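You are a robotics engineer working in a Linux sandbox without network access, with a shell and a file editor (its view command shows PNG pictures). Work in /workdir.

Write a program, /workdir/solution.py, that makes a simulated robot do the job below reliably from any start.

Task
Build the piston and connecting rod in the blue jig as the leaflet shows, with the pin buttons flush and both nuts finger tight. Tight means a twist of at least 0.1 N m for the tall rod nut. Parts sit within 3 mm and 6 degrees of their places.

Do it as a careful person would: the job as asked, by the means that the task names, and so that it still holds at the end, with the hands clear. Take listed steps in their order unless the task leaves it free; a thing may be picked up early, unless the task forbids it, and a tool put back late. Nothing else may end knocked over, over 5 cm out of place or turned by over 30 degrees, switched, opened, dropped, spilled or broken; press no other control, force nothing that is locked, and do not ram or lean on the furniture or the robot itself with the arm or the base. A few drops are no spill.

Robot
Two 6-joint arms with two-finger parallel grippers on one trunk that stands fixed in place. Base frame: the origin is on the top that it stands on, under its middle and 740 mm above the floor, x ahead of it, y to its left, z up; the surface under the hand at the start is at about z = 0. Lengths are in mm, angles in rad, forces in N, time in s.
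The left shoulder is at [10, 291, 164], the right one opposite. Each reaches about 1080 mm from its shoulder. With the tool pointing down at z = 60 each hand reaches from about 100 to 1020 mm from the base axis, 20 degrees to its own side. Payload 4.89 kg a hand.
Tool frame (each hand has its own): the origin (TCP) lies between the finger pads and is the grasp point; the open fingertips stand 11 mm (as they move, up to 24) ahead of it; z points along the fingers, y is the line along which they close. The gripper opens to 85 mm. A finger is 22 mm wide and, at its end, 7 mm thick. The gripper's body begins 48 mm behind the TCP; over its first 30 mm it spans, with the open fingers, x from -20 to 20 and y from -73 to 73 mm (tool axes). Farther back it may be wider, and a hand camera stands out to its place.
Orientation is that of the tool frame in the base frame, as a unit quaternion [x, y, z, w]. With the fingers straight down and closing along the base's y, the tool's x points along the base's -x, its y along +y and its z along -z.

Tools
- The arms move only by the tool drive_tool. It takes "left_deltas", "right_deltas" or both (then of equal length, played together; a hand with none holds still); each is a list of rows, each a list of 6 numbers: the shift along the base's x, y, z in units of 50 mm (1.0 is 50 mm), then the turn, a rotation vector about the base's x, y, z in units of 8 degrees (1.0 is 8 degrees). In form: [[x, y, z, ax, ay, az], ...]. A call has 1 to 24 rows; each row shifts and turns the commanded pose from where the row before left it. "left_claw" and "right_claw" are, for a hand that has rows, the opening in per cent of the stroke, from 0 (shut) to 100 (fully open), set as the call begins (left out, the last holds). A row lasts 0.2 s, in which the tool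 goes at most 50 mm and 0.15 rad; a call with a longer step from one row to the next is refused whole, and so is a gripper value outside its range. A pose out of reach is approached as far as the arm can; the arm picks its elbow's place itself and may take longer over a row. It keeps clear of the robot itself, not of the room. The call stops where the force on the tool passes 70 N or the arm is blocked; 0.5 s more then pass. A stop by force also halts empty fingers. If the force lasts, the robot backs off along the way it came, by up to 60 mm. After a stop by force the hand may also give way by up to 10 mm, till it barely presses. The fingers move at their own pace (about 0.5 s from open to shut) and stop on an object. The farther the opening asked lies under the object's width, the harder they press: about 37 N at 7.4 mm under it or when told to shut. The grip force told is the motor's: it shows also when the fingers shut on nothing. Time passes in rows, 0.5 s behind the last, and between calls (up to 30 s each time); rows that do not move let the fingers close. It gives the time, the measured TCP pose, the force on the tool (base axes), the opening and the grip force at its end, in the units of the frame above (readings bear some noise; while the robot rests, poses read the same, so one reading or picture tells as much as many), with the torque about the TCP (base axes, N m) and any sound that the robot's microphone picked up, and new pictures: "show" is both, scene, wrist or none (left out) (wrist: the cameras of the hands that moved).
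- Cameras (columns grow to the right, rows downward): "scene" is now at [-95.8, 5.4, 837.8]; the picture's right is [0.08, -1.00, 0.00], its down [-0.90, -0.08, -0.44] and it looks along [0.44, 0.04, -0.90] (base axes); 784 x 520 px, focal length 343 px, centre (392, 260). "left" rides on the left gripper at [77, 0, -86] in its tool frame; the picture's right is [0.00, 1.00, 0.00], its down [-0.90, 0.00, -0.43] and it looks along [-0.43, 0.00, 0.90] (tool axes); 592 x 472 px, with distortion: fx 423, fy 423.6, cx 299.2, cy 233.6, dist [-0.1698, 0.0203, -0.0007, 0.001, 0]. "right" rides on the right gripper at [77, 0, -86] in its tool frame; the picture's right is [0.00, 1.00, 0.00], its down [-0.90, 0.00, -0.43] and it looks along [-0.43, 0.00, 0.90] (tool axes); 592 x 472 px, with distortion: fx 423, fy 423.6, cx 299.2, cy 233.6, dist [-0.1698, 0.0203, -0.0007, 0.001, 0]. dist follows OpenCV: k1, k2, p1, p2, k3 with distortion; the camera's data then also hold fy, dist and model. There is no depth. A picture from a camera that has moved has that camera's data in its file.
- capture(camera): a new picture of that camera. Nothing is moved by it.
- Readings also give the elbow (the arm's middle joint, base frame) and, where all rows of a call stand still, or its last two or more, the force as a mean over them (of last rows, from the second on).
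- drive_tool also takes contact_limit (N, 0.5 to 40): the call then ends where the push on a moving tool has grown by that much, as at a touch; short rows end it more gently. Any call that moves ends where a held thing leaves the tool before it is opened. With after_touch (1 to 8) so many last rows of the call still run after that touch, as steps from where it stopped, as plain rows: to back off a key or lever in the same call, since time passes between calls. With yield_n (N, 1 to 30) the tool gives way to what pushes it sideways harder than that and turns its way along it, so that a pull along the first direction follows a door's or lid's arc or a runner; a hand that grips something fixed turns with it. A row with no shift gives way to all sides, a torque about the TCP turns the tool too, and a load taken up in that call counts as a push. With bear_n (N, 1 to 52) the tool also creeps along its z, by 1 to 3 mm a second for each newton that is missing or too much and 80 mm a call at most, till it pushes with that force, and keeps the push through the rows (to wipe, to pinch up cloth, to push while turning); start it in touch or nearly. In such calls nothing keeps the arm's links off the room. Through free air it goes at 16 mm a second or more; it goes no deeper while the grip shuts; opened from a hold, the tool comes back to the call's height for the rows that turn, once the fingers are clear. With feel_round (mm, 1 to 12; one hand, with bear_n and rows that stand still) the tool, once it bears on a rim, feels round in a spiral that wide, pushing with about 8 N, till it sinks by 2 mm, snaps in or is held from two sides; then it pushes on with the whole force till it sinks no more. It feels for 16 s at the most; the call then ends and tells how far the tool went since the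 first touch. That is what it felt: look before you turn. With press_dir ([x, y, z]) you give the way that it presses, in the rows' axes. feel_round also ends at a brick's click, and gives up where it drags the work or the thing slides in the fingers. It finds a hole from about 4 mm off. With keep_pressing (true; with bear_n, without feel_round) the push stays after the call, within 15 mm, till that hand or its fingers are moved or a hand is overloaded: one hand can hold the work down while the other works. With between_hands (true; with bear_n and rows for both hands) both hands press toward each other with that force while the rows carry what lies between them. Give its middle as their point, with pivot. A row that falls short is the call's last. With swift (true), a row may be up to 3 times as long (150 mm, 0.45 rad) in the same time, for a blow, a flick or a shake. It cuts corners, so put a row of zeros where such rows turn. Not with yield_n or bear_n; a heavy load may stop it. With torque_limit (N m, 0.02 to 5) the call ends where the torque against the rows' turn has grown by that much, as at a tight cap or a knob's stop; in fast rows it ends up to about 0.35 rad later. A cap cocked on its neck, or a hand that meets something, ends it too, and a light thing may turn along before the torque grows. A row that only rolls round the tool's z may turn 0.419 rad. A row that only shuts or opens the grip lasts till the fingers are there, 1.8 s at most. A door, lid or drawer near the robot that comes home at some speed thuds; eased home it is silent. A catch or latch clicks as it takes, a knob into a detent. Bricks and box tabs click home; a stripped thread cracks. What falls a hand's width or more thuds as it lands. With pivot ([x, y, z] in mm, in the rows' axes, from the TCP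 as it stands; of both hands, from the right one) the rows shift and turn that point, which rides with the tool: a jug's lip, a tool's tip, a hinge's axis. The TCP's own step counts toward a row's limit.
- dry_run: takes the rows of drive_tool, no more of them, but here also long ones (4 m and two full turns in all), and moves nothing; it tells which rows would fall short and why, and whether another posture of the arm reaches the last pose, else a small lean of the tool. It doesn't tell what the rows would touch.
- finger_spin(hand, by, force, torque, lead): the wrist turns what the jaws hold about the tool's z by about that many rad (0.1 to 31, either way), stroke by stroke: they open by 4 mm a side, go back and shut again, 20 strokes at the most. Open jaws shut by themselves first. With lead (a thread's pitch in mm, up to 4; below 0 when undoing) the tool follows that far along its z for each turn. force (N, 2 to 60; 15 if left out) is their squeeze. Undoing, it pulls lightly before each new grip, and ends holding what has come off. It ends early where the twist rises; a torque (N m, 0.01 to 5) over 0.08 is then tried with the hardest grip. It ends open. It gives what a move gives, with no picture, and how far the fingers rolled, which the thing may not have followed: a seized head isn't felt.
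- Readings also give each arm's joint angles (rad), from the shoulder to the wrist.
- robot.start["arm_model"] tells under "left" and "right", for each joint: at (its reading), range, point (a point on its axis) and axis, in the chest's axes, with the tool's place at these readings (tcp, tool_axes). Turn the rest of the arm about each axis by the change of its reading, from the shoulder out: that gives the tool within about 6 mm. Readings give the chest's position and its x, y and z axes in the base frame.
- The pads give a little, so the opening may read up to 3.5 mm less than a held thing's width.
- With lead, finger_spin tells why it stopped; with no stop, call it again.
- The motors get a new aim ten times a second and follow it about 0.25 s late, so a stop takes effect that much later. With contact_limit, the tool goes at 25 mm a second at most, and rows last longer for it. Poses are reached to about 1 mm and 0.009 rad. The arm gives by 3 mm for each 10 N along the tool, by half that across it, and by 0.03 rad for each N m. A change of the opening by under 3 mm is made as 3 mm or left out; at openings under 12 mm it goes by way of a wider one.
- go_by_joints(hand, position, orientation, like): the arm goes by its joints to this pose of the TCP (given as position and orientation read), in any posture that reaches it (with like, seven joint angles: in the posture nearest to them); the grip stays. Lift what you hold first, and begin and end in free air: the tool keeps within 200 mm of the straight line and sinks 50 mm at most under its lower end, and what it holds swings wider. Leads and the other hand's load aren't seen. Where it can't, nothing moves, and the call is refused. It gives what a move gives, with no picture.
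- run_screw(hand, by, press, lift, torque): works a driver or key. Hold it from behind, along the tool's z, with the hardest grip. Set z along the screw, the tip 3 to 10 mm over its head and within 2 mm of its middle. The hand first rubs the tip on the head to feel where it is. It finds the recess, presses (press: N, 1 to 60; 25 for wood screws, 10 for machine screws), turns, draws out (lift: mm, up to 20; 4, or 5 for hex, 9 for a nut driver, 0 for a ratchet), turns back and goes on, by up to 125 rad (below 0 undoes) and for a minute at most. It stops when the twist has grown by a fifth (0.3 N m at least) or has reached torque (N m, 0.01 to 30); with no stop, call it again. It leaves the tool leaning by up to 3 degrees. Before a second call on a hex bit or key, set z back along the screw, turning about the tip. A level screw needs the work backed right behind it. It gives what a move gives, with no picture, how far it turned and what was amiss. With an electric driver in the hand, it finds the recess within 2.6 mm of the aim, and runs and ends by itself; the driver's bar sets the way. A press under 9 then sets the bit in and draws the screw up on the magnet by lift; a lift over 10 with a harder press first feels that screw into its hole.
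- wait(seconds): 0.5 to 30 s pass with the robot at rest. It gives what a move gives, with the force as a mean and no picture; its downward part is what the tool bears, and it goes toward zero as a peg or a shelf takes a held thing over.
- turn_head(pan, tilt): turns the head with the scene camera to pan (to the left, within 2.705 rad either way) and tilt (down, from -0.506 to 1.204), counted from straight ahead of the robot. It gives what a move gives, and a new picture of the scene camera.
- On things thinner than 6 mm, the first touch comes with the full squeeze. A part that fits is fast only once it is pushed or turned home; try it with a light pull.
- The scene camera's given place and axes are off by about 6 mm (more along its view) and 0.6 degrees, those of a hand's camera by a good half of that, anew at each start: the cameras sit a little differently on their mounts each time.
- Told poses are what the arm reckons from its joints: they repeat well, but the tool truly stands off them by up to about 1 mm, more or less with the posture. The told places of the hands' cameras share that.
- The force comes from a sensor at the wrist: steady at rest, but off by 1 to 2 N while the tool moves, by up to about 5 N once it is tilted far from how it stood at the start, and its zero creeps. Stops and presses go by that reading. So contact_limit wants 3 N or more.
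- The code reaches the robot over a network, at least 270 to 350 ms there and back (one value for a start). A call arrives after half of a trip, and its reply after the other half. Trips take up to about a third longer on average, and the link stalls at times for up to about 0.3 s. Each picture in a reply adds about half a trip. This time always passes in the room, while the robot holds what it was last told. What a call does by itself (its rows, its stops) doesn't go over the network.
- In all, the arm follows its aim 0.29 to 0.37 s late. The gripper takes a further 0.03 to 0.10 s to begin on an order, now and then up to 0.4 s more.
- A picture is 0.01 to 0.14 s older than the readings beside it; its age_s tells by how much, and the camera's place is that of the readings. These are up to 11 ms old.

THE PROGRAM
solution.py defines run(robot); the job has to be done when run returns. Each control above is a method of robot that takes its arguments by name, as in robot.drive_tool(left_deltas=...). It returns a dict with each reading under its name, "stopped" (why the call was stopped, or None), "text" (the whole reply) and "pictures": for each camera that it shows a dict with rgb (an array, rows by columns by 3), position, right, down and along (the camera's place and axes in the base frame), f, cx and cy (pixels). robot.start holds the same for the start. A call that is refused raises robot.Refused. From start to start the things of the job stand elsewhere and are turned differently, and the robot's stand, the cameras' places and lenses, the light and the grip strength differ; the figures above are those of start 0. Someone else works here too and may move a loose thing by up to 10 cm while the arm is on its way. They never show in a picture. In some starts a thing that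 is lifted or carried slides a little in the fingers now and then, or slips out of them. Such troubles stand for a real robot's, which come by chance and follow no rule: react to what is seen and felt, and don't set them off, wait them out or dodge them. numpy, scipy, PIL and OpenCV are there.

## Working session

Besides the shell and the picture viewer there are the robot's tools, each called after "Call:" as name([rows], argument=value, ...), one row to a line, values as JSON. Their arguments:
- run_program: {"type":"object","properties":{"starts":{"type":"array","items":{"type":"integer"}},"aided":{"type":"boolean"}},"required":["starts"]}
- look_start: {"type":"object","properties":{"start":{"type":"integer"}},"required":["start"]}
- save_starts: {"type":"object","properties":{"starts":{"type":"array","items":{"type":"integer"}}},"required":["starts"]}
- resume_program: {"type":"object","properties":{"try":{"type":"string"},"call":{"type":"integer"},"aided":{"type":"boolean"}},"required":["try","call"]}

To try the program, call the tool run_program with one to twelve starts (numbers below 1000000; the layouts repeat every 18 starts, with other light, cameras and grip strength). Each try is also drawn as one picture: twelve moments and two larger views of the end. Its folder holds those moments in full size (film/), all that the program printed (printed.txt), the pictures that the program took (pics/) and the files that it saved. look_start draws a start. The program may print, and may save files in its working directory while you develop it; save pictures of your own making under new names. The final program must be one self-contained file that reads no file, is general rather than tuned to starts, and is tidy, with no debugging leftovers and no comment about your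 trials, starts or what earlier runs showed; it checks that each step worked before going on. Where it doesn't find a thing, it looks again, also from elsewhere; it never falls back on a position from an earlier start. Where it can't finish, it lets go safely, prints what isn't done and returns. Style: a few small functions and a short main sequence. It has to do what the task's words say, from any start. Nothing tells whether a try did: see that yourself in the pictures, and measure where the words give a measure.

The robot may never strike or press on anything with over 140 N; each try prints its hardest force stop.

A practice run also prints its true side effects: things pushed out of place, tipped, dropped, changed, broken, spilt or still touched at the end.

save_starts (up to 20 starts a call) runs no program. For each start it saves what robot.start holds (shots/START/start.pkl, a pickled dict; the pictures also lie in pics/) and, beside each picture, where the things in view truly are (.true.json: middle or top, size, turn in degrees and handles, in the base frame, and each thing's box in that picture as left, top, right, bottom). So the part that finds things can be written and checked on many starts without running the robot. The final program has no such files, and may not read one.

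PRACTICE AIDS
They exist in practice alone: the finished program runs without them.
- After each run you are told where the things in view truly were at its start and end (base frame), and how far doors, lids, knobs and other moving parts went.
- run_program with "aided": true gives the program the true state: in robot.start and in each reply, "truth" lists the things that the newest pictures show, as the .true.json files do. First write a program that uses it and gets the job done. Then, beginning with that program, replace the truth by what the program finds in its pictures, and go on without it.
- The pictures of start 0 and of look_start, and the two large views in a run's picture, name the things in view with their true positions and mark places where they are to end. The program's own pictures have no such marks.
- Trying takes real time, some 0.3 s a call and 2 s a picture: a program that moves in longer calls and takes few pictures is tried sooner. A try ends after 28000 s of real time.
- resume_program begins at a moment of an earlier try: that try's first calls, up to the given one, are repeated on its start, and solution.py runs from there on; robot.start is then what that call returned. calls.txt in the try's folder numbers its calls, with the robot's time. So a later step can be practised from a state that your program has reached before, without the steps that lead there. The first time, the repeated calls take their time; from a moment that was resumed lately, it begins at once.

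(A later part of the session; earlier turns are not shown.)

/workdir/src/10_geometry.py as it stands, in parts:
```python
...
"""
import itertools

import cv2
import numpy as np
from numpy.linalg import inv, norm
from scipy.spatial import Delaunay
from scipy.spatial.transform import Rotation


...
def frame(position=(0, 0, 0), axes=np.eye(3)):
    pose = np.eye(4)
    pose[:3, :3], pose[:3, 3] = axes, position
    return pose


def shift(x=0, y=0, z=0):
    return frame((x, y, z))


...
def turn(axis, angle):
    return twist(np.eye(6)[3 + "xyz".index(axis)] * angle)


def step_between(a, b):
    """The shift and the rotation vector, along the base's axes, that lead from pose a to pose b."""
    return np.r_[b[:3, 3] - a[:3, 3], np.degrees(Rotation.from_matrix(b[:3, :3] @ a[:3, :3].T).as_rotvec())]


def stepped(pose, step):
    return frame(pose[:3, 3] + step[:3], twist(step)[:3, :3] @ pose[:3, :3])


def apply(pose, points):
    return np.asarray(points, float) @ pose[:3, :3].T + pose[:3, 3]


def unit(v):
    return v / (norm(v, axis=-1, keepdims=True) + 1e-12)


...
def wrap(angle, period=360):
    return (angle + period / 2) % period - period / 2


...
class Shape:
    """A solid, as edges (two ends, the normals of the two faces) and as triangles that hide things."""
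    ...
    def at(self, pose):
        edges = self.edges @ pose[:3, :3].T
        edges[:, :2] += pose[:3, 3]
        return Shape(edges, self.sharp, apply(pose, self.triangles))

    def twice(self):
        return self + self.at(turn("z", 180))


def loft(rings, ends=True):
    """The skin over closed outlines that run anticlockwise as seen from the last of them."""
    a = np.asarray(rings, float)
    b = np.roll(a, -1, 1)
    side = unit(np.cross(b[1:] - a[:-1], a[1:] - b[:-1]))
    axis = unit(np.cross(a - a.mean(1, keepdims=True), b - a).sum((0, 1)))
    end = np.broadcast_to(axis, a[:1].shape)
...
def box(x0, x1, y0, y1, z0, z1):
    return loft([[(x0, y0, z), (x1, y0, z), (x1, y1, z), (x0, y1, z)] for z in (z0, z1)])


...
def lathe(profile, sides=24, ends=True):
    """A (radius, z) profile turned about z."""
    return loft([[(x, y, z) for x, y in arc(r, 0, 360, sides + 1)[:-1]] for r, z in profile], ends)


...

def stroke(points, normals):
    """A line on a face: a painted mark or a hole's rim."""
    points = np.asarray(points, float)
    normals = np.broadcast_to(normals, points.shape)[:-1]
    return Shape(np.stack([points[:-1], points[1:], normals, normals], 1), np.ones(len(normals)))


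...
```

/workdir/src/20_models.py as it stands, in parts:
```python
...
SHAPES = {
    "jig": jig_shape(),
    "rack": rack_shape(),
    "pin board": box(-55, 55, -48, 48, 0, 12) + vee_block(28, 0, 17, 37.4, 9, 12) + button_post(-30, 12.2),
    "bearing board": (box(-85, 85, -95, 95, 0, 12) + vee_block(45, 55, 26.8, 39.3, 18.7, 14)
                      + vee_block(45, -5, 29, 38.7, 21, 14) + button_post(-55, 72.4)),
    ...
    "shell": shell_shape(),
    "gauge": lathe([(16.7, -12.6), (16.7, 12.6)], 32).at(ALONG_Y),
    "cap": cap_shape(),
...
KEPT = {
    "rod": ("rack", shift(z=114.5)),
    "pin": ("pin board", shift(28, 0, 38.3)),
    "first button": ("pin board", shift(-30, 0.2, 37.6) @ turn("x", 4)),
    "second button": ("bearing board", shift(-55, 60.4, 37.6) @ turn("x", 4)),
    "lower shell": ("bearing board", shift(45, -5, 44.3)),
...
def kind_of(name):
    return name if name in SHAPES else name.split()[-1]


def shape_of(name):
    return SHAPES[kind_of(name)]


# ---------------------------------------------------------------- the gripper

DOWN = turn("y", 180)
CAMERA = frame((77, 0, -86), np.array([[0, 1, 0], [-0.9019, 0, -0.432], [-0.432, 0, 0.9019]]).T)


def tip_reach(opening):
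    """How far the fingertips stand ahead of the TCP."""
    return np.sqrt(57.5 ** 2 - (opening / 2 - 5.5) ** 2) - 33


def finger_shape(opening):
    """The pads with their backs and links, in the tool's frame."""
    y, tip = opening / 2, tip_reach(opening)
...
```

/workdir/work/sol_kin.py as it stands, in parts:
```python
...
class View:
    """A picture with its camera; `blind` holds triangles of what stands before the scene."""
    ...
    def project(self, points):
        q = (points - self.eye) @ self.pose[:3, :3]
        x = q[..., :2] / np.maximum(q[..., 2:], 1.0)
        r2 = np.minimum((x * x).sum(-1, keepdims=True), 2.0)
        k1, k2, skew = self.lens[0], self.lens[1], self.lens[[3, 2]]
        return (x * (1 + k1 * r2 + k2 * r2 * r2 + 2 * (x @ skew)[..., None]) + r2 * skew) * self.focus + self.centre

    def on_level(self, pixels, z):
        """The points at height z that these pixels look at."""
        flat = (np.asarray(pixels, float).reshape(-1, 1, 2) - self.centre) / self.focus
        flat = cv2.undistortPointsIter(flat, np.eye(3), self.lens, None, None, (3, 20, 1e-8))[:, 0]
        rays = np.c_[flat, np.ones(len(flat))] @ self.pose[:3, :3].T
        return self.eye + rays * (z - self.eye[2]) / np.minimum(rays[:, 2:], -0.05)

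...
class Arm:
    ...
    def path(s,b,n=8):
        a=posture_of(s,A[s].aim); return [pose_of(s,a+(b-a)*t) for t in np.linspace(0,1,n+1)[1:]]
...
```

View /workdir/work/m.png

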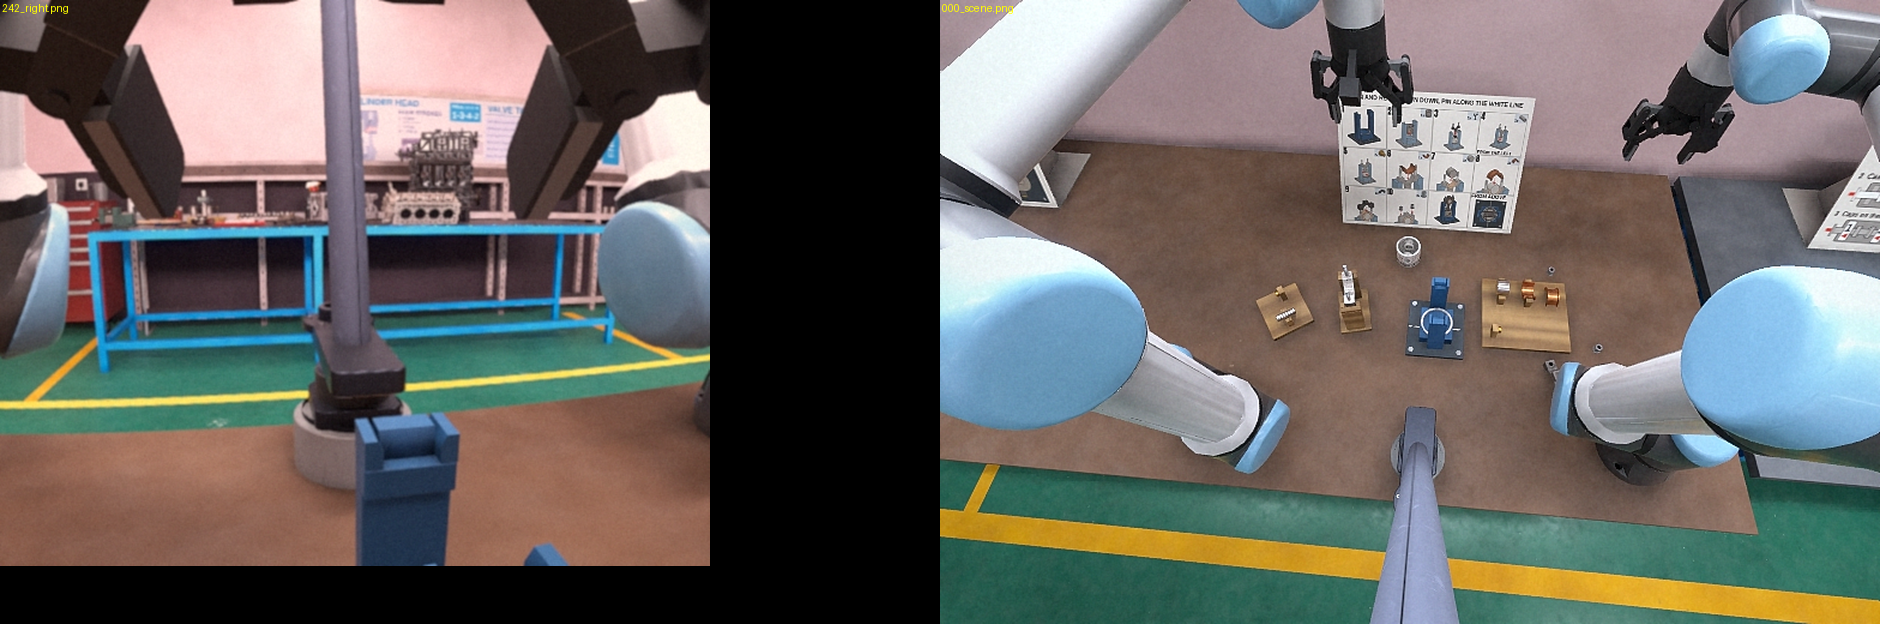

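```bash
cd /workdir; cat work/offline.py | head -50; python3 - <<'EOF'
import sys,json; sys.path.insert(0,'work')
from sol_kin import *
from PIL import Image
def load(f):
    d=json.load(open(f[:-4]+'.json')); d['rgb']=np.array(Image.open(f).convert('RGB')); return View(d)
a=load('runs/003_start0/pics/242_right.png'); b=load('shots/0/pics/000_scene.png')
from scipy.optimize import least_squares
def tri(pa,pb):
    pa=np.array([591-pa[0]/1.2,471-pa[1]/1.2]); pb=np.array([(pb[0]-940)/1.2,pb[1]/1.2])
    r=least_squares(lambda p:np.r_[a.project(p)-pa,b.project(p)-pb],[0,0,100.]); print(r.x.round(),r.fun.round(1))
tri((330,372),(1435,408)); tri((405,370),(1406,407)); tri((349,343),(1419,442))
for px in ((345,488),(294,455),(345,425)):
    print(a.on_level([[591-px[0]/1.2,471-px[1]/1.2]],0))
for z in (0,40,50,100,130): print(z,(np.array([591,471])-a.project(np.array([[50.,0,z],[0,-50,z],[0,50,z]])))*1.2)
EOF
```

```text
from geo import *
import pickle
def views(run='003_start0'):
    return {f.split('/')[-1][:3]:load(f) for f in sorted(glob.glob(f'../runs/{run}/pics/*.png')) if 'scene' not in f}
def setcal(V, cal):
    for v in V: v.T = v.told @ twist(cal[v.hand])
def fitdims(make, dims, free, V, cal=None, freecal=False, reaches=(8,6,4,3,2,2), pervw=0.0, others=None, verbose=True, prior=3.0):
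    """make(dims)->world shape. pervw: sigma (mm) of a per-view shift"""
    dims = dict(dims); d0=dict(dims); hands = sorted({v.hand for v in V})
    cal = {h: np.array(c, float) for h, c in (cal or {'left': np.zeros(6), 'right': np.zeros(6)}).items()}
    sh = np.zeros((len(V), 3))
    n1 = len(free); n2 = n1 + (6*len(hands) if freecal else 0); n3 = n2 + (3*len(V) if pervw else 0)
    def camT(i, v, dc=np.zeros(6), ds=np.zeros(3)): return frame(sh[i]+ds) @ v.told @ twist(cal[v.hand]+dc)
    for reach in reaches:
        S = make(dims); dS = [make({**dims, k: dims[k]+1e-2}) for k in free]
        J=[]; r=[]; W=[]; stats=[]
        for i, v in enumerate(V):
            v.T = camT(i, v)
            idx, t = edge_samples(S, v, others(v) if others else None, 3)
            if len(idx) < 5: continue
            P, D = points(S, idx, t); uv, nor, w = find_edges(v, P, D, reach)
            u0 = v.project(P); res = ((uv-u0)*nor).sum(1); j = np.zeros((len(res), n3))
            for k, s in enumerate(dS): j[:, k] = ((v.project(points(s, idx, t)[0])-u0)*nor).sum(1)/1e-2
            if freecal:
                for k in range(6): j[:, n1+6*hands.index(v.hand)+k] = ((v.project(P, camT(i, v, np.eye(6)[k]*1e-2))-u0)*nor).sum(1)/1e-2
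            if pervw:
                for k in range(3): j[:, n2+3*i+k] = ((v.project(P, camT(i, v, ds=np.eye(3)[k]*1e-2))-u0)*nor).sum(1)/1e-2
            J.append(j); r.append(res); W.append(w); stats.append((v.name, len(res), np.median(abs(res[w>.5])) if (w>.5).any() else 9))
        J=np.concatenate(J); r=np.concatenate(r); W=np.concatenate(W)
        x0 = np.r_[[dims[k]-d0[k] for k in free], np.concatenate([cal[h] for h in hands]) if freecal else [], sh.ravel() if pervw else []]
        sig = np.r_[[prior]*n1, [3,3,3,.4,.4,.4]*len(hands) if freecal else [], [pervw]*(n3-n2)]
        x = np.zeros(n3)
        for it in range(6):
            e = r - J@x; w = W/(1+(e/(0.25*reach))**2)**2 * 0.3
            x = np.linalg.solve(J.T@(J*w[:,None])+np.diag(1/sig**2), J.T@(w*r)-x0/sig**2)
        for k, key in enumerate(free): dims[key] += x[k]
        if freecal:
            for k, h in enumerate(hands): cal[h] += x[n1+6*k:n1+6*k+6]
        if pervw: sh += x[n2:].reshape(-1,3)
    for i, v in enumerate(V): v.T = camT(i, v)
    if verbose:
        print({k: round(float(dims[k]),2) for k in free})
        if freecal: print({h: np.round(c,2).tolist() for h, c in cal.items()})
        print(' '.join(f'{n[:3]}:{m:.2f}' for n,c,m in stats))
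        if pervw and verbose>1: print(np.round(sh,2).tolist())
    return dims, cal
def pose(d): return frame((d['X'], d['Y'], d.get('Z',0)), rot('z', d['A']))
[ 73. -27. 107.] [-0.3 -0.   0.9  0.2]
[ 71.  25. 104.] [-0.3  0.   0.7  0.3]
[ 12.  -4. 108.] [-0.6  0.   1.2  0.3]
[[ 43.57530011 -13.0480094    0.        ]]
[[-15.19196949 -48.51790994   0.        ]]
[[-66.79777044   4.87343639   0.        ]]
0 [[363.156296   490.84286543]
 [293.44151408 463.86829705]
 [408.1529338  453.50259152]]
40 [[363.39914788 444.15279513]
 [291.78176284 420.56319324]
 [409.45574563 411.49087315]]
50 [[363.45370628 431.94381021]
 [291.37781123 409.32090324]
 [409.76614305 400.61114361]]
100 [[363.68344563 367.83558348]
 [289.44482281 350.75628857]
 [411.20781846 344.0877602 ]]
130 [[363.78218654 327.089983  ]
 [288.37071708 313.87715299]
 [411.97040318 308.60561585]]
```

```bash
cd /workdir
python3 - <<'EOF'
import re
p='/workdir/src/10_geometry.py'; s=open(p).read()
s=s.replace('''import itertools

import cv2
import numpy as np
from numpy.linalg import inv, norm
from scipy.spatial import Delaunay
from scipy.spatial.transform import Rotation
''','''import heapq
from collections import namedtuple
from functools import cache, cached_property
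from itertools import islice, product

import cv2
import numpy as np
from numpy.linalg import inv, norm
from scipy.spatial import Delaunay, KDTree
from scipy.spatial.distance import cdist
from scipy.spatial.transform import Rotation


class Setback(Exception):
    """Something went wrong that another attempt may put right."""


class Unfinished(Exception):
    """The job cannot go on."""
''')
s=s.replace('''def apply(pose, points):''','''def apart(a, b):
    """The distance and the angle between two poses."""
    step = step_between(a, b)
    return norm(step[:3]), norm(step[3:])


def line(a, b, pace=45):
    """The poses on the straight way from a to b, each a row of the drive tool from the last."""
    step = step_between(a, b)
    count = int(max(1, np.ceil(norm(step[:3]) / pace), np.ceil(norm(step[3:]) / 8.2)))
    return [stepped(a, step * k / count) for k in range(1, count + 1)]


def raised(pose, height):
    return shift(z=max(height - pose[2, 3], 0)) @ pose


def apply(pose, points):''')
s=s.replace('''        return self + self.at(turn("z", 180))
''','''        return self + self.at(turn("z", 180))

    def cloud(self, gap):
        """Points about `gap` apart all over the skin."""
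        a, b, c = self.triangles.transpose(1, 0, 2)
        corners = np.repeat(self.triangles, 1 + (2 * norm(np.cross(b - a, c - a), axis=1) / gap ** 2).astype(int), 0)
        points = np.einsum("ij,ijk->ik", np.random.default_rng(0).dirichlet([0.6] * 3, len(corners)), corners)
        return points[np.unique(np.round(points / gap) @ (1e8, 1e4, 1), return_index=True)[1]]
''')
s=s.replace('''def stroke(points''','''def bar(a, b, radius):
    """A round bar from a to b with its ends drawn out."""
    along = np.linalg.svd((b - a)[None])[2][::-1].T
    length = (b - a) @ along[:, 2]
    ends = sorted([-0.7 * radius * np.sign(length), length + 0.7 * radius * np.sign(length)])
    return lathe([(radius, z) for z in ends], 8).at(frame(a, along))


def stroke(points''')
open(p,'w').write(s)
p='/workdir/src/20_models.py'; s=open(p).read()
s=s.replace('lathe([(16.7, -12.6), (16.7, 12.6)], 32)','lathe([(16.7, -13), (16.7, 13)], 32)')
s=s.replace('''    return SHAPES[kind_of(name)]
''','''    return SHAPES[kind_of(name)]


@cache
def skin(kind, fine):
    """Balls (x, y, z, radius) that cover a thing: mere points if fine, else few and with some slack."""
    size = norm(np.ptp(SHAPES[kind].triangles, axis=(0, 1)))
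    gap = max(1.2, size / 150) if fine else max(7, size / 25)
    points = SHAPES[kind].cloud(gap)
    return np.c_[points, np.full(len(points), 0 if fine else 0.6 * gap)]


def skin_at(name, pose, fine=False):
    balls = skin(kind_of(name), fine)
    return np.c_[apply(pose, balls[:, :3]), balls[:, 3]]
''')
a=s.index('# ---------------------------------------------------------------- the gripper')
open(p,'w').write(s[:a].rstrip()+'\n')
EOF
cat > src/25_robot.py <<'EOF'


# ---------------------------------------------------------------- the robot's shape

SIDES = {"left": 1, "right": -1}
ARM_BASE = np.array([60.0, 420.0, 164.0])
UPPER_ARM, FOREARM, SIDE_STEP, WRIST_LINK, HAND_LENGTH, WIDE_OPEN = 425, 392, 134, 100, 242, 85
DOWN = turn("y", 180)
CAMERA = frame((77, 0, -86), np.array([[0, 1, 0], [-0.9019, 0, -0.432], [-0.432, 0, 0.9019]]).T)
MAST = [(np.array(a, float), np.array(b, float), radius) for a, b, radius in (
    ((0, 0, 0), (-10, 0, 55), 52), ((-40, 0, 98), (56, 0, 98), 28), ((11, 0, 107), (-170, 0, 830), 20))]
TABLE = np.array([[0, 0, -1e8, 1e8]])


def tip_reach(opening):
    """How far the fingertips stand ahead of the TCP."""
    return np.sqrt(57.5 ** 2 - (opening / 2 - 5.5) ** 2) - 33


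def hand_boxes(opening):
    """Half of the hand, as x, y and z ranges in the tool's frame: pad, its back, knuckle, palm, camera."""
    y, tip = opening / 2, tip_reach(opening)
    return np.array([(-11, 11, y, y + 7.5, tip - 37.5, tip), (-7.5, 7.5, y + 7.5, y + 13.5, tip - 45, tip - 6),
                     (-19, 19, y + 2, y + 33, tip - 60, tip - 40), (-20, 20, 0, max(62, y + 31), -80, -48),
                     (-55, 101, 0, 16, -120, -84)])


def finger_shape(opening):
    """What the hand's own camera sees of it."""
    y, tip = opening / 2, tip_reach(opening)
    link = loft([[(x, b + d, z) for x, d in ((-20, 0), (20, 0), (20, 24), (-20, 24))]
                 for b, z in ((3, -80), (y + 1, tip - 40))])
    return (box(*hand_boxes(opening)[0]) + box(-8, 8, y + 7.5, y + 14.5, tip - 40, tip - 5)
            + box(-19, 19, y + 2, y + 35, tip - 60, tip - 36) + link).twice()


def mirrored(pose, side):
    mirror = np.diag([1, SIDES[side], 1, 1])
    return mirror @ pose @ mirror


def posture_of(side, pose):
    """The arm's swing, the wrist's reach and height from the shoulder, and the hand's pitch, lean and roll."""
    pose = mirrored(pose, side)
    x, z = pose[:3, 0], pose[:3, 2]
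    wrist = pose[:3, 3] - HAND_LENGTH * z - ARM_BASE
    swing = np.arctan2(wrist[1], wrist[0]) + np.arcsin(min(SIDE_STEP / norm(wrist[:2]), 1))
    ahead, outward = np.array([[np.cos(swing), np.sin(swing), 0], [-np.sin(swing), np.cos(swing), 0]])
    link = unit(np.cross(z, outward))
    wrist -= WRIST_LINK * link
    hand = np.arctan2(-link[2], link @ ahead), np.arcsin(z @ outward), np.arctan2(np.cross(link, x) @ z, -link @ x)
    return np.r_[np.degrees(swing), wrist @ ahead, wrist[2], np.degrees(hand)]


def pose_of(side, posture):
    swing, reach, height, pitch, lean, roll = posture
    wrist = frame(ARM_BASE) @ turn("z", swing) @ shift(reach, -SIDE_STEP, height) @ turn("y", pitch)
    hand = shift(WRIST_LINK) @ turn("x", lean) @ turn("z", roll) @ DOWN @ shift(z=HAND_LENGTH)
    return mirrored(wrist @ hand, side)


def within_range(posture):
    swing, reach, height, _, _, roll = posture
    return abs(swing) < 165 and abs(roll) < 171 and reach > 0 and 157 < np.hypot(reach, height) < 795


def links(side, pose):
    """The arm as bars (two ends, radius): base, shoulder, upper arm, elbow, forearm, wrist, hand."""
    swing, reach, height = posture_of(side, pose)[:3]
    span = np.hypot(reach, height)
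    rise = np.arctan2(height, reach) + np.arccos(
        np.clip((UPPER_ARM ** 2 + span ** 2 - FOREARM ** 2) / (2 * UPPER_ARM * span), -1, 1))
    x, z = UPPER_ARM * np.cos(rise), UPPER_ARM * np.sin(rise)
    joints = [(0, 0, -164), (0, 0, 0), (0, -138, 0), (x, -138, z), (x, -7, z), (reach, -7, height),
              (reach, -SIDE_STEP, height)]
    joints = np.r_[apply(frame(ARM_BASE) @ turn("z", swing), joints) * (1, SIDES[side], 1),
                   apply(pose, [(0, 0, -HAND_LENGTH), (0, 0, -115)])]
    hand = apply(pose, [(0, -48, -52), (0, 48, -52), (-30, 0, -100), (82, 0, -100), (0, 0, -52), (0, 0, 5)])
    return list(zip(joints, joints[1:], (75, 64, 55, 60, 45, 42, 42, 40))) + list(zip(hand[::2], hand[1::2], [24] * 3))


def balls_along(bars):
    return np.concatenate([np.linspace(np.r_[a, radius], np.r_[b, radius], 2 + int(norm(b - a) / radius))
                           for a, b, radius in bars])


def box_gap(boxes, pose, balls):
    """The least distance from the boxes of a hand at `pose`, and their mirror images, to the balls."""
    points = (balls[:, :3] - pose[:3, 3]) @ pose[:3, :3]
    points[:, 1] = abs(points[:, 1])
    out = np.maximum(boxes[:, None, 0::2] - points, points - boxes[:, None, 1::2])
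    return (norm(np.maximum(out, 0), axis=2) + np.minimum(out.max(2), 0) - balls[:, 3]).min(initial=99)


def ball_gap(some, others):
    return (cdist(some[:, :3], others[:, :3]) - some[:, 3:] - others[:, 3]).min(initial=99)


class Room:
    """What one arm has to keep clear of: the things, the mast, the other arm and itself."""

    def __init__(self, side, things, other_links):
        self.side, self.things = side, things
        self.robot = balls_along(MAST + other_links)
        self.rough = np.concatenate([TABLE] + [skin_at(*thing) for thing in things.items()])

    @cached_property
    def fine(self):
        return KDTree(np.concatenate([np.zeros((0, 3))] + [skin_at(*thing, True)[:, :3] for thing in self.things.items()]),
                      balanced_tree=False)

    def clearance(self, pose, opening, load=None):
        """How near the hand and its load come to the things; -99 where the arm cannot stand so."""
        if not within_range(posture_of(self.side, pose)):
            return -99
        boxes, bars = hand_boxes(opening), links(self.side, pose)
        arm = balls_along(bars[2:8])[3:]
        whole = boxes if load is None else np.r_[boxes, [load]]
        if min(box_gap(whole, pose, np.r_[self.robot, balls_along(bars[:3])]), ball_gap(arm, self.robot)) < 12:
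            return -99
        near = self.rough[norm(self.rough[:, :3] - pose[:3, 3], axis=1) - self.rough[:, 3] < 220]
        fingers = box_gap(boxes[:2], pose, near)
        if fingers < 4:
            points = self.fine.data[self.fine.query_ball_point(pose[:3, 3], 32 + opening / 2)]
            fingers = box_gap(boxes[:2], pose, np.r_[TABLE, np.c_[points, np.zeros(len(points))]])
        return min(fingers, box_gap(whole[2:], pose, near), ball_gap(arm, self.rough[::3]))

    def route(self, start, goal, opening, load=None):
        """The lowest clear way up, across and down to the goal, or None."""
        for height in np.arange(min(start[2, 3], goal[2, 3]), 600, 30):
            top = raised(goal, height)
            way = [raised(start, height)] + across_to(self.side, raised(start, height), top)
            if all(self.clearance(pose, opening, load) > 22 for pose in way[len(way) // 2::-1] + way[len(way) // 2:]):
                clear = all(self.clearance(pose, opening, load) > 0 for pose in line(top, goal, 30))
                return way + [top, goal] if clear else None
        return None


def across_to(side, start, goal):
    """The poses on the way from posture to posture, which leads round the base and unwinds the wrist."""
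    a, b = posture_of(side, start), posture_of(side, goal)
    poses = [pose_of(side, posture) for posture in np.linspace(a, b, 9)]
    count = max(max(apart(p, q) / np.array([44, 8])) for p, q in zip(poses, poses[1:]))
    return [pose_of(side, posture) for posture in np.linspace(a, b, 2 + int(8 * count))[1:]]
EOF
cat > src/40_arms.py <<'EOF'


# ---------------------------------------------------------------- moving and looking

ROW_UNITS = np.array([50, 50, 50, 8, 8, 8])
ASIDE, FAR_ASIDE = 20, 120


class Arm:
    """One arm, with what it was last told, what it holds and how its camera sits."""

    def __init__(self, robot, side):
        self.robot, self.side, self.reading = robot, side, robot.start
        self.aim, self.opening = self.pose, self.width
        self.mount = np.eye(4)
        self.holds = self.grip = self.post = None
        self.parked = 0

    @property
    def pose(self):
        axes = Rotation.from_quat(self.reading[self.side + "_orientation"]).as_matrix()
        return frame(self.reading[self.side + "_position"], axes)

    @property
    def width(self):
        return self.reading[self.side + "_width"]

    @property
    def load(self):
        """The box about the held part, in the tool's frame."""
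        return None if self.holds is None else load_box(self.holds, self.grip)

    def rows(self, poses):
        steps = [step_between(a, b) / ROW_UNITS for a, b in zip([self.aim] + poses, poses)]
        return {self.side + "_deltas": np.array(steps).tolist()}

    def drive(self, poses, opening=None, **limits):
        """Plays one row for each pose. Gives the reason if the robot stopped."""
        self.opening = self.opening if opening is None else min(opening, WIDE_OPEN)
        claw = {self.side + "_claw": 100 * self.opening / WIDE_OPEN} if opening is not None else {}
        self.reading = self.robot.drive_tool(**self.rows(poses), **claw, **limits)
        self.parked, miss = 0, step_between(poses[-1], self.pose)
        lost = self.reading["stopped"] or norm(miss[:3]) > 3 or norm(miss[3:]) > 2
        self.aim = self.pose if lost else stepped(poses[-1], miss * (0 if limits else 0.5))
        return self.reading["stopped"]

    def glide(self, poses, pace=45, opening=None, **limits):
        """Moves through the poses on straight lines. Gives the reason if the robot stopped."""
        poses = [p for a, b in zip([self.aim] + poses, poses) for p in line(a, b, pace)]
        while poses:
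            poses = line(self.aim, poses[0], 49) + poses[1:]
            if self.drive(poses[:24], opening, **limits):
                return self.reading["stopped"]
            poses = poses[24:]
        return None

    def move(self, poses, pace=45, opening=None, **limits):
        """Glides to the last pose, or raises a setback."""
        stopped = self.glide(poses, pace, opening, **limits)
        if stopped or apart(self.pose, poses[-1])[0] > 5:
            raise Setback(f"the {self.side} arm did not get there ({stopped or 'it fell short'})")

    def settle(self, pose):
        for _ in range(2):
            if any(np.greater(apart(self.pose, pose), (0.6, 0.5))):
                self.move([pose], 10)

    def set_jaws(self, opening):
        self.drive([self.aim], opening)

    def fault(self, poses):
        """Why the arm could not go through the poses, if so."""
        try:
            reply = self.robot.dry_run(**self.rows(poses))
        except self.robot.Refused as refusal:
            return str(refusal)
        return None if "every row is in reach" in reply else reply["text"]


def load_box(name, grip):
    points = skin_at(name, inv(grip))[:, :3]
    return np.c_[points.min(0) - 2, points.max(0) + 2].ravel()


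class Cell:
    """The two arms and what is known of the things about them."""

    def __init__(self, robot):
        self.robot = robot
        self.arms = [Arm(robot, side) for side in SIDES]
        self.things, self.last_seen = {}, {}
        self.kept, self.built = set(KEPT), []

    def other(self, arm):
        return self.arms[arm is self.arms[0]]

    def free_arms(self):
        return [arm for arm in self.arms if arm.post is None]

    def other_place(self, arm, swing):
        """Where the other hand will be once it has been asked to swing aside."""
        other = self.other(arm)
        stays = other.post is not None or other.parked >= swing
        return other.aim if stays else pose_of(other.side, (swing, 330, 600, 0, 0, 0))

    def room(self, arm, swing=FAR_ASIDE):
        return Room(arm.side, dict(self.things), links(self.other(arm).side, self.other_place(arm, swing)))

    def solid(self, without=()):
        """All known things as one shape."""
        return sum((shape_of(name).at(pose) for name, pose in self.things.items() if name not in without), Shape())

    def look(self, arm):
        view = View(self.robot.capture(camera=arm.side)["pictures"][arm.side])
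        view.arm, view.opening, view.tool = arm, arm.width, view.told @ inv(CAMERA)
        view.pose = view.told @ arm.mount
        bars = MAST + links(arm.side, arm.pose)[:3] + links(self.other(arm).side, self.other(arm).pose)
        view.blind = sum((bar(*link) for link in bars), finger_shape(arm.width).at(view.tool)).triangles
        return view


def follow(arm, route, opening=None):
    """Goes up first, so that the corner is not cut and the jaws open in free air."""
    if apart(arm.aim, route[0])[0] > 3:
        arm.move(route[:1])
    arm.move(route[1:], opening=opening)


def park(cell, arm, swing):
    goal = cell.other_place(cell.other(arm), swing)
    if goal is not arm.aim:
        route = cell.room(arm, swing=0).route(arm.aim, goal, arm.width, arm.load)
        if route is None:
            raise Setback(f"the {arm.side} arm has no way out")
        follow(arm, route)
        arm.parked = swing


def travel(cell, arm, goal, opening=None, then=()):
    """Takes the hand to the goal, provided that it can go on to the poses in `then`. Tells whether it did."""
    widest = max(arm.width, opening or 0)
    for swing in (ASIDE, FAR_ASIDE):
        room = cell.room(arm, swing)
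        route = room.route(arm.aim, goal, widest, arm.load)
        if route is None or any(room.clearance(pose, opening or widest) == -99 for pose in then):
            continue
        park(cell, cell.other(arm), swing)
        trial = route[:1] + route[-2:0:-(len(route) // 5 + 1)][::-1] + [goal]
        for pose in then:
            leg = across_to(arm.side, trial[-1], pose)
            trial += leg[::-max(len(leg) // 4 + 1, 6)][::-1]
        fault = arm.fault(trial[:24])
        if fault is None:
            follow(arm, route, opening)
            return True
        if "other arm" not in fault:
            break
    return False


def look_at(cell, target, distance, yaw=None, slant=0):
    """A picture of the target, taken as nearly as can be with the hand at this yaw and the sight at this slant."""
    options, cover = [], cell.solid().triangles
    for arm in cell.free_arms():
        room = cell.room(arm)
        for turned, slanted in product(range(0, 360, 30), {slant, 0, 20, 35}):
            sight = frame(target) @ turn("z", turned) @ turn("y", -slanted) @ shift(z=distance)
            pose = sight @ turn("y", 15) @ DOWN @ frame(-CAMERA[:3, 3])
            posture = posture_of(arm.side, pose)
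            change = abs(posture[5] - posture_of(arm.side, arm.aim)[5]) / 8 if yaw is None else abs(wrap(turned - yaw))
            cost = change + abs(slanted - slant) + 0.2 * max(-target[1] * SIDES[arm.side], 0) + 40 * bool(arm.parked)
            options.append((cost, len(options), arm, room, pose, sight[:3, 3]))
    for _, _, arm, room, pose, eye in sorted(options):
        robot = np.r_[room.robot, balls_along(links(arm.side, pose)[:3])]
        sight = np.linspace(np.r_[target, 0] + 0.1 * np.r_[eye - target, 0], np.r_[eye, 0], 12)
        if (room.clearance(pose, WIDE_OPEN) > 22 and ball_gap(sight, robot) > 10
                and travel(cell, arm, pose, WIDE_OPEN)):
            return [cell.look(arm)]
    return []
EOF
cat > work/exp8.py <<'EOF'
import pickle,time
def run(robot):
    cell=Cell(robot); L,R=cell.arms
    park(cell,R,ASIDE) if R.pose[1,3]<-L.pose[1,3] else park(cell,L,ASIDE)
    views=[]
    t=time.process_time()
    for x,y in ((390,330),(110,330),(110,110),(390,110),(390,-110),(110,-110),(110,-330),(390,-330)):
        v=look_at(cell,np.array([x,y,0.]),430); views+=v
        print((x,y),[(w.arm.side,w.eye.round(),w.arm.reading['t']) for w in v],round(time.process_time()-t,1))
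    park(cell,R,ASIDE); park(cell,L,ASIDE)
    s=View(robot.capture(camera='scene')['pictures']['scene']); im=s.image
    m=((im[...,2]>1.5*im[...,0])&(im[...,2]>1.15*im[...,1])&(im[...,2]<190)); ys,xs=np.nonzero(m); P=s.on_level(np.c_[xs,ys],60)
    P=P[(abs(P[:,1])<160)&(P[:,0]>90)&(P[:,0]<420)]; c=np.median(P,0); print('jig',c)
    for arm in (R,L):
        o=cell.other(arm); park(cell,o,ASIDE); o.post=True
        for yaw,slant,d in ((-80,30,370),(0,10,340),(80,30,370),(150*SIDES[arm.side]*-1,20,350)):
            v=look_at(cell,np.array([c[0],c[1],60.]),d,yaw,slant); views+=v
            print(yaw,[(w.arm.side,w.eye.round(),w.arm.reading['t']) for w in v],round(time.process_time()-t,1))
        o.post=None
    for v in views: v.side=v.arm.side; del v.arm
    s.side='scene'
    pickle.dump([dict(v.__dict__,image=v.image.astype(np.float16)) for v in views+[s]],open('views.pkl','wb'))
EOF
cat > src/build.sh <<'EOF'
#!/bin/sh
# usage: build.sh [dev|final] [extra main file]
cd /workdir/src
mode=$1; shift
if [ $# -gt 0 ]; then cat [1-8]*.py "$@" > /tmp/sol.py; else cat [1-9]*.py > /tmp/sol.py; fi
if [ "$mode" = final ]; then grep -v '# dev$' /tmp/sol.py > ../solution.py; else cp /tmp/sol.py ../solution.py; fi
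cd ..; python3 -c "import solution" && wc -l solution.py
EOF
chmod +x src/build.sh; src/build.sh dev /workdir/work/exp8.py
```

```text
772 solution.py
```

```bash
cd /workdir; ls; ls src work runs; cat src/build.sh
```

```text
pics
runs
shots
solution.py
src
start0
work
runs:
002_start0
003_start0
004_start0
005_start0
006_start0
007_start0
008_start0
009_start0
010_start0
011_start0
012_start0
013_start0

src:
10_geometry.py
20_models.py
25_robot.py
30_vision.py
40_arms.py
build.sh

work:
FE.pkl
bear.pkl
body.pkl
cap.pkl
exp1.py
exp2.py
exp3.py
exp4.py
exp5.py
exp6.py
exp7.py
exp8.py
exp_arm.py
explore1.py
explore2.py
explore3.py
fit_body.py
fit_body2.py
fit_body3.py
fit_body4.py
geo.py
jig.pkl
joint.pkl
kin.py
lib0.py
m.png
m2.png
m_all.py
m_jig.py
m_joint.py
mont.py
nut.pkl
offline.py
pin.pkl
pis.pkl
rod.pkl
scenes0.png
scenes1.png
sol_kin.py
#!/bin/sh
# usage: build.sh [dev|final] [extra main file]
cd /workdir/src
mode=$1; shift
if [ $# -gt 0 ]; then cat [1-8]*.py "$@" > /tmp/sol.py; else cat [1-9]*.py > /tmp/sol.py; fi
if [ "$mode" = final ]; then grep -v '# dev$' /tmp/sol.py > ../solution.py; else cp /tmp/sol.py ../solution.py; fi
cd ..; python3 -c "import solution" && wc -l solution.py
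```

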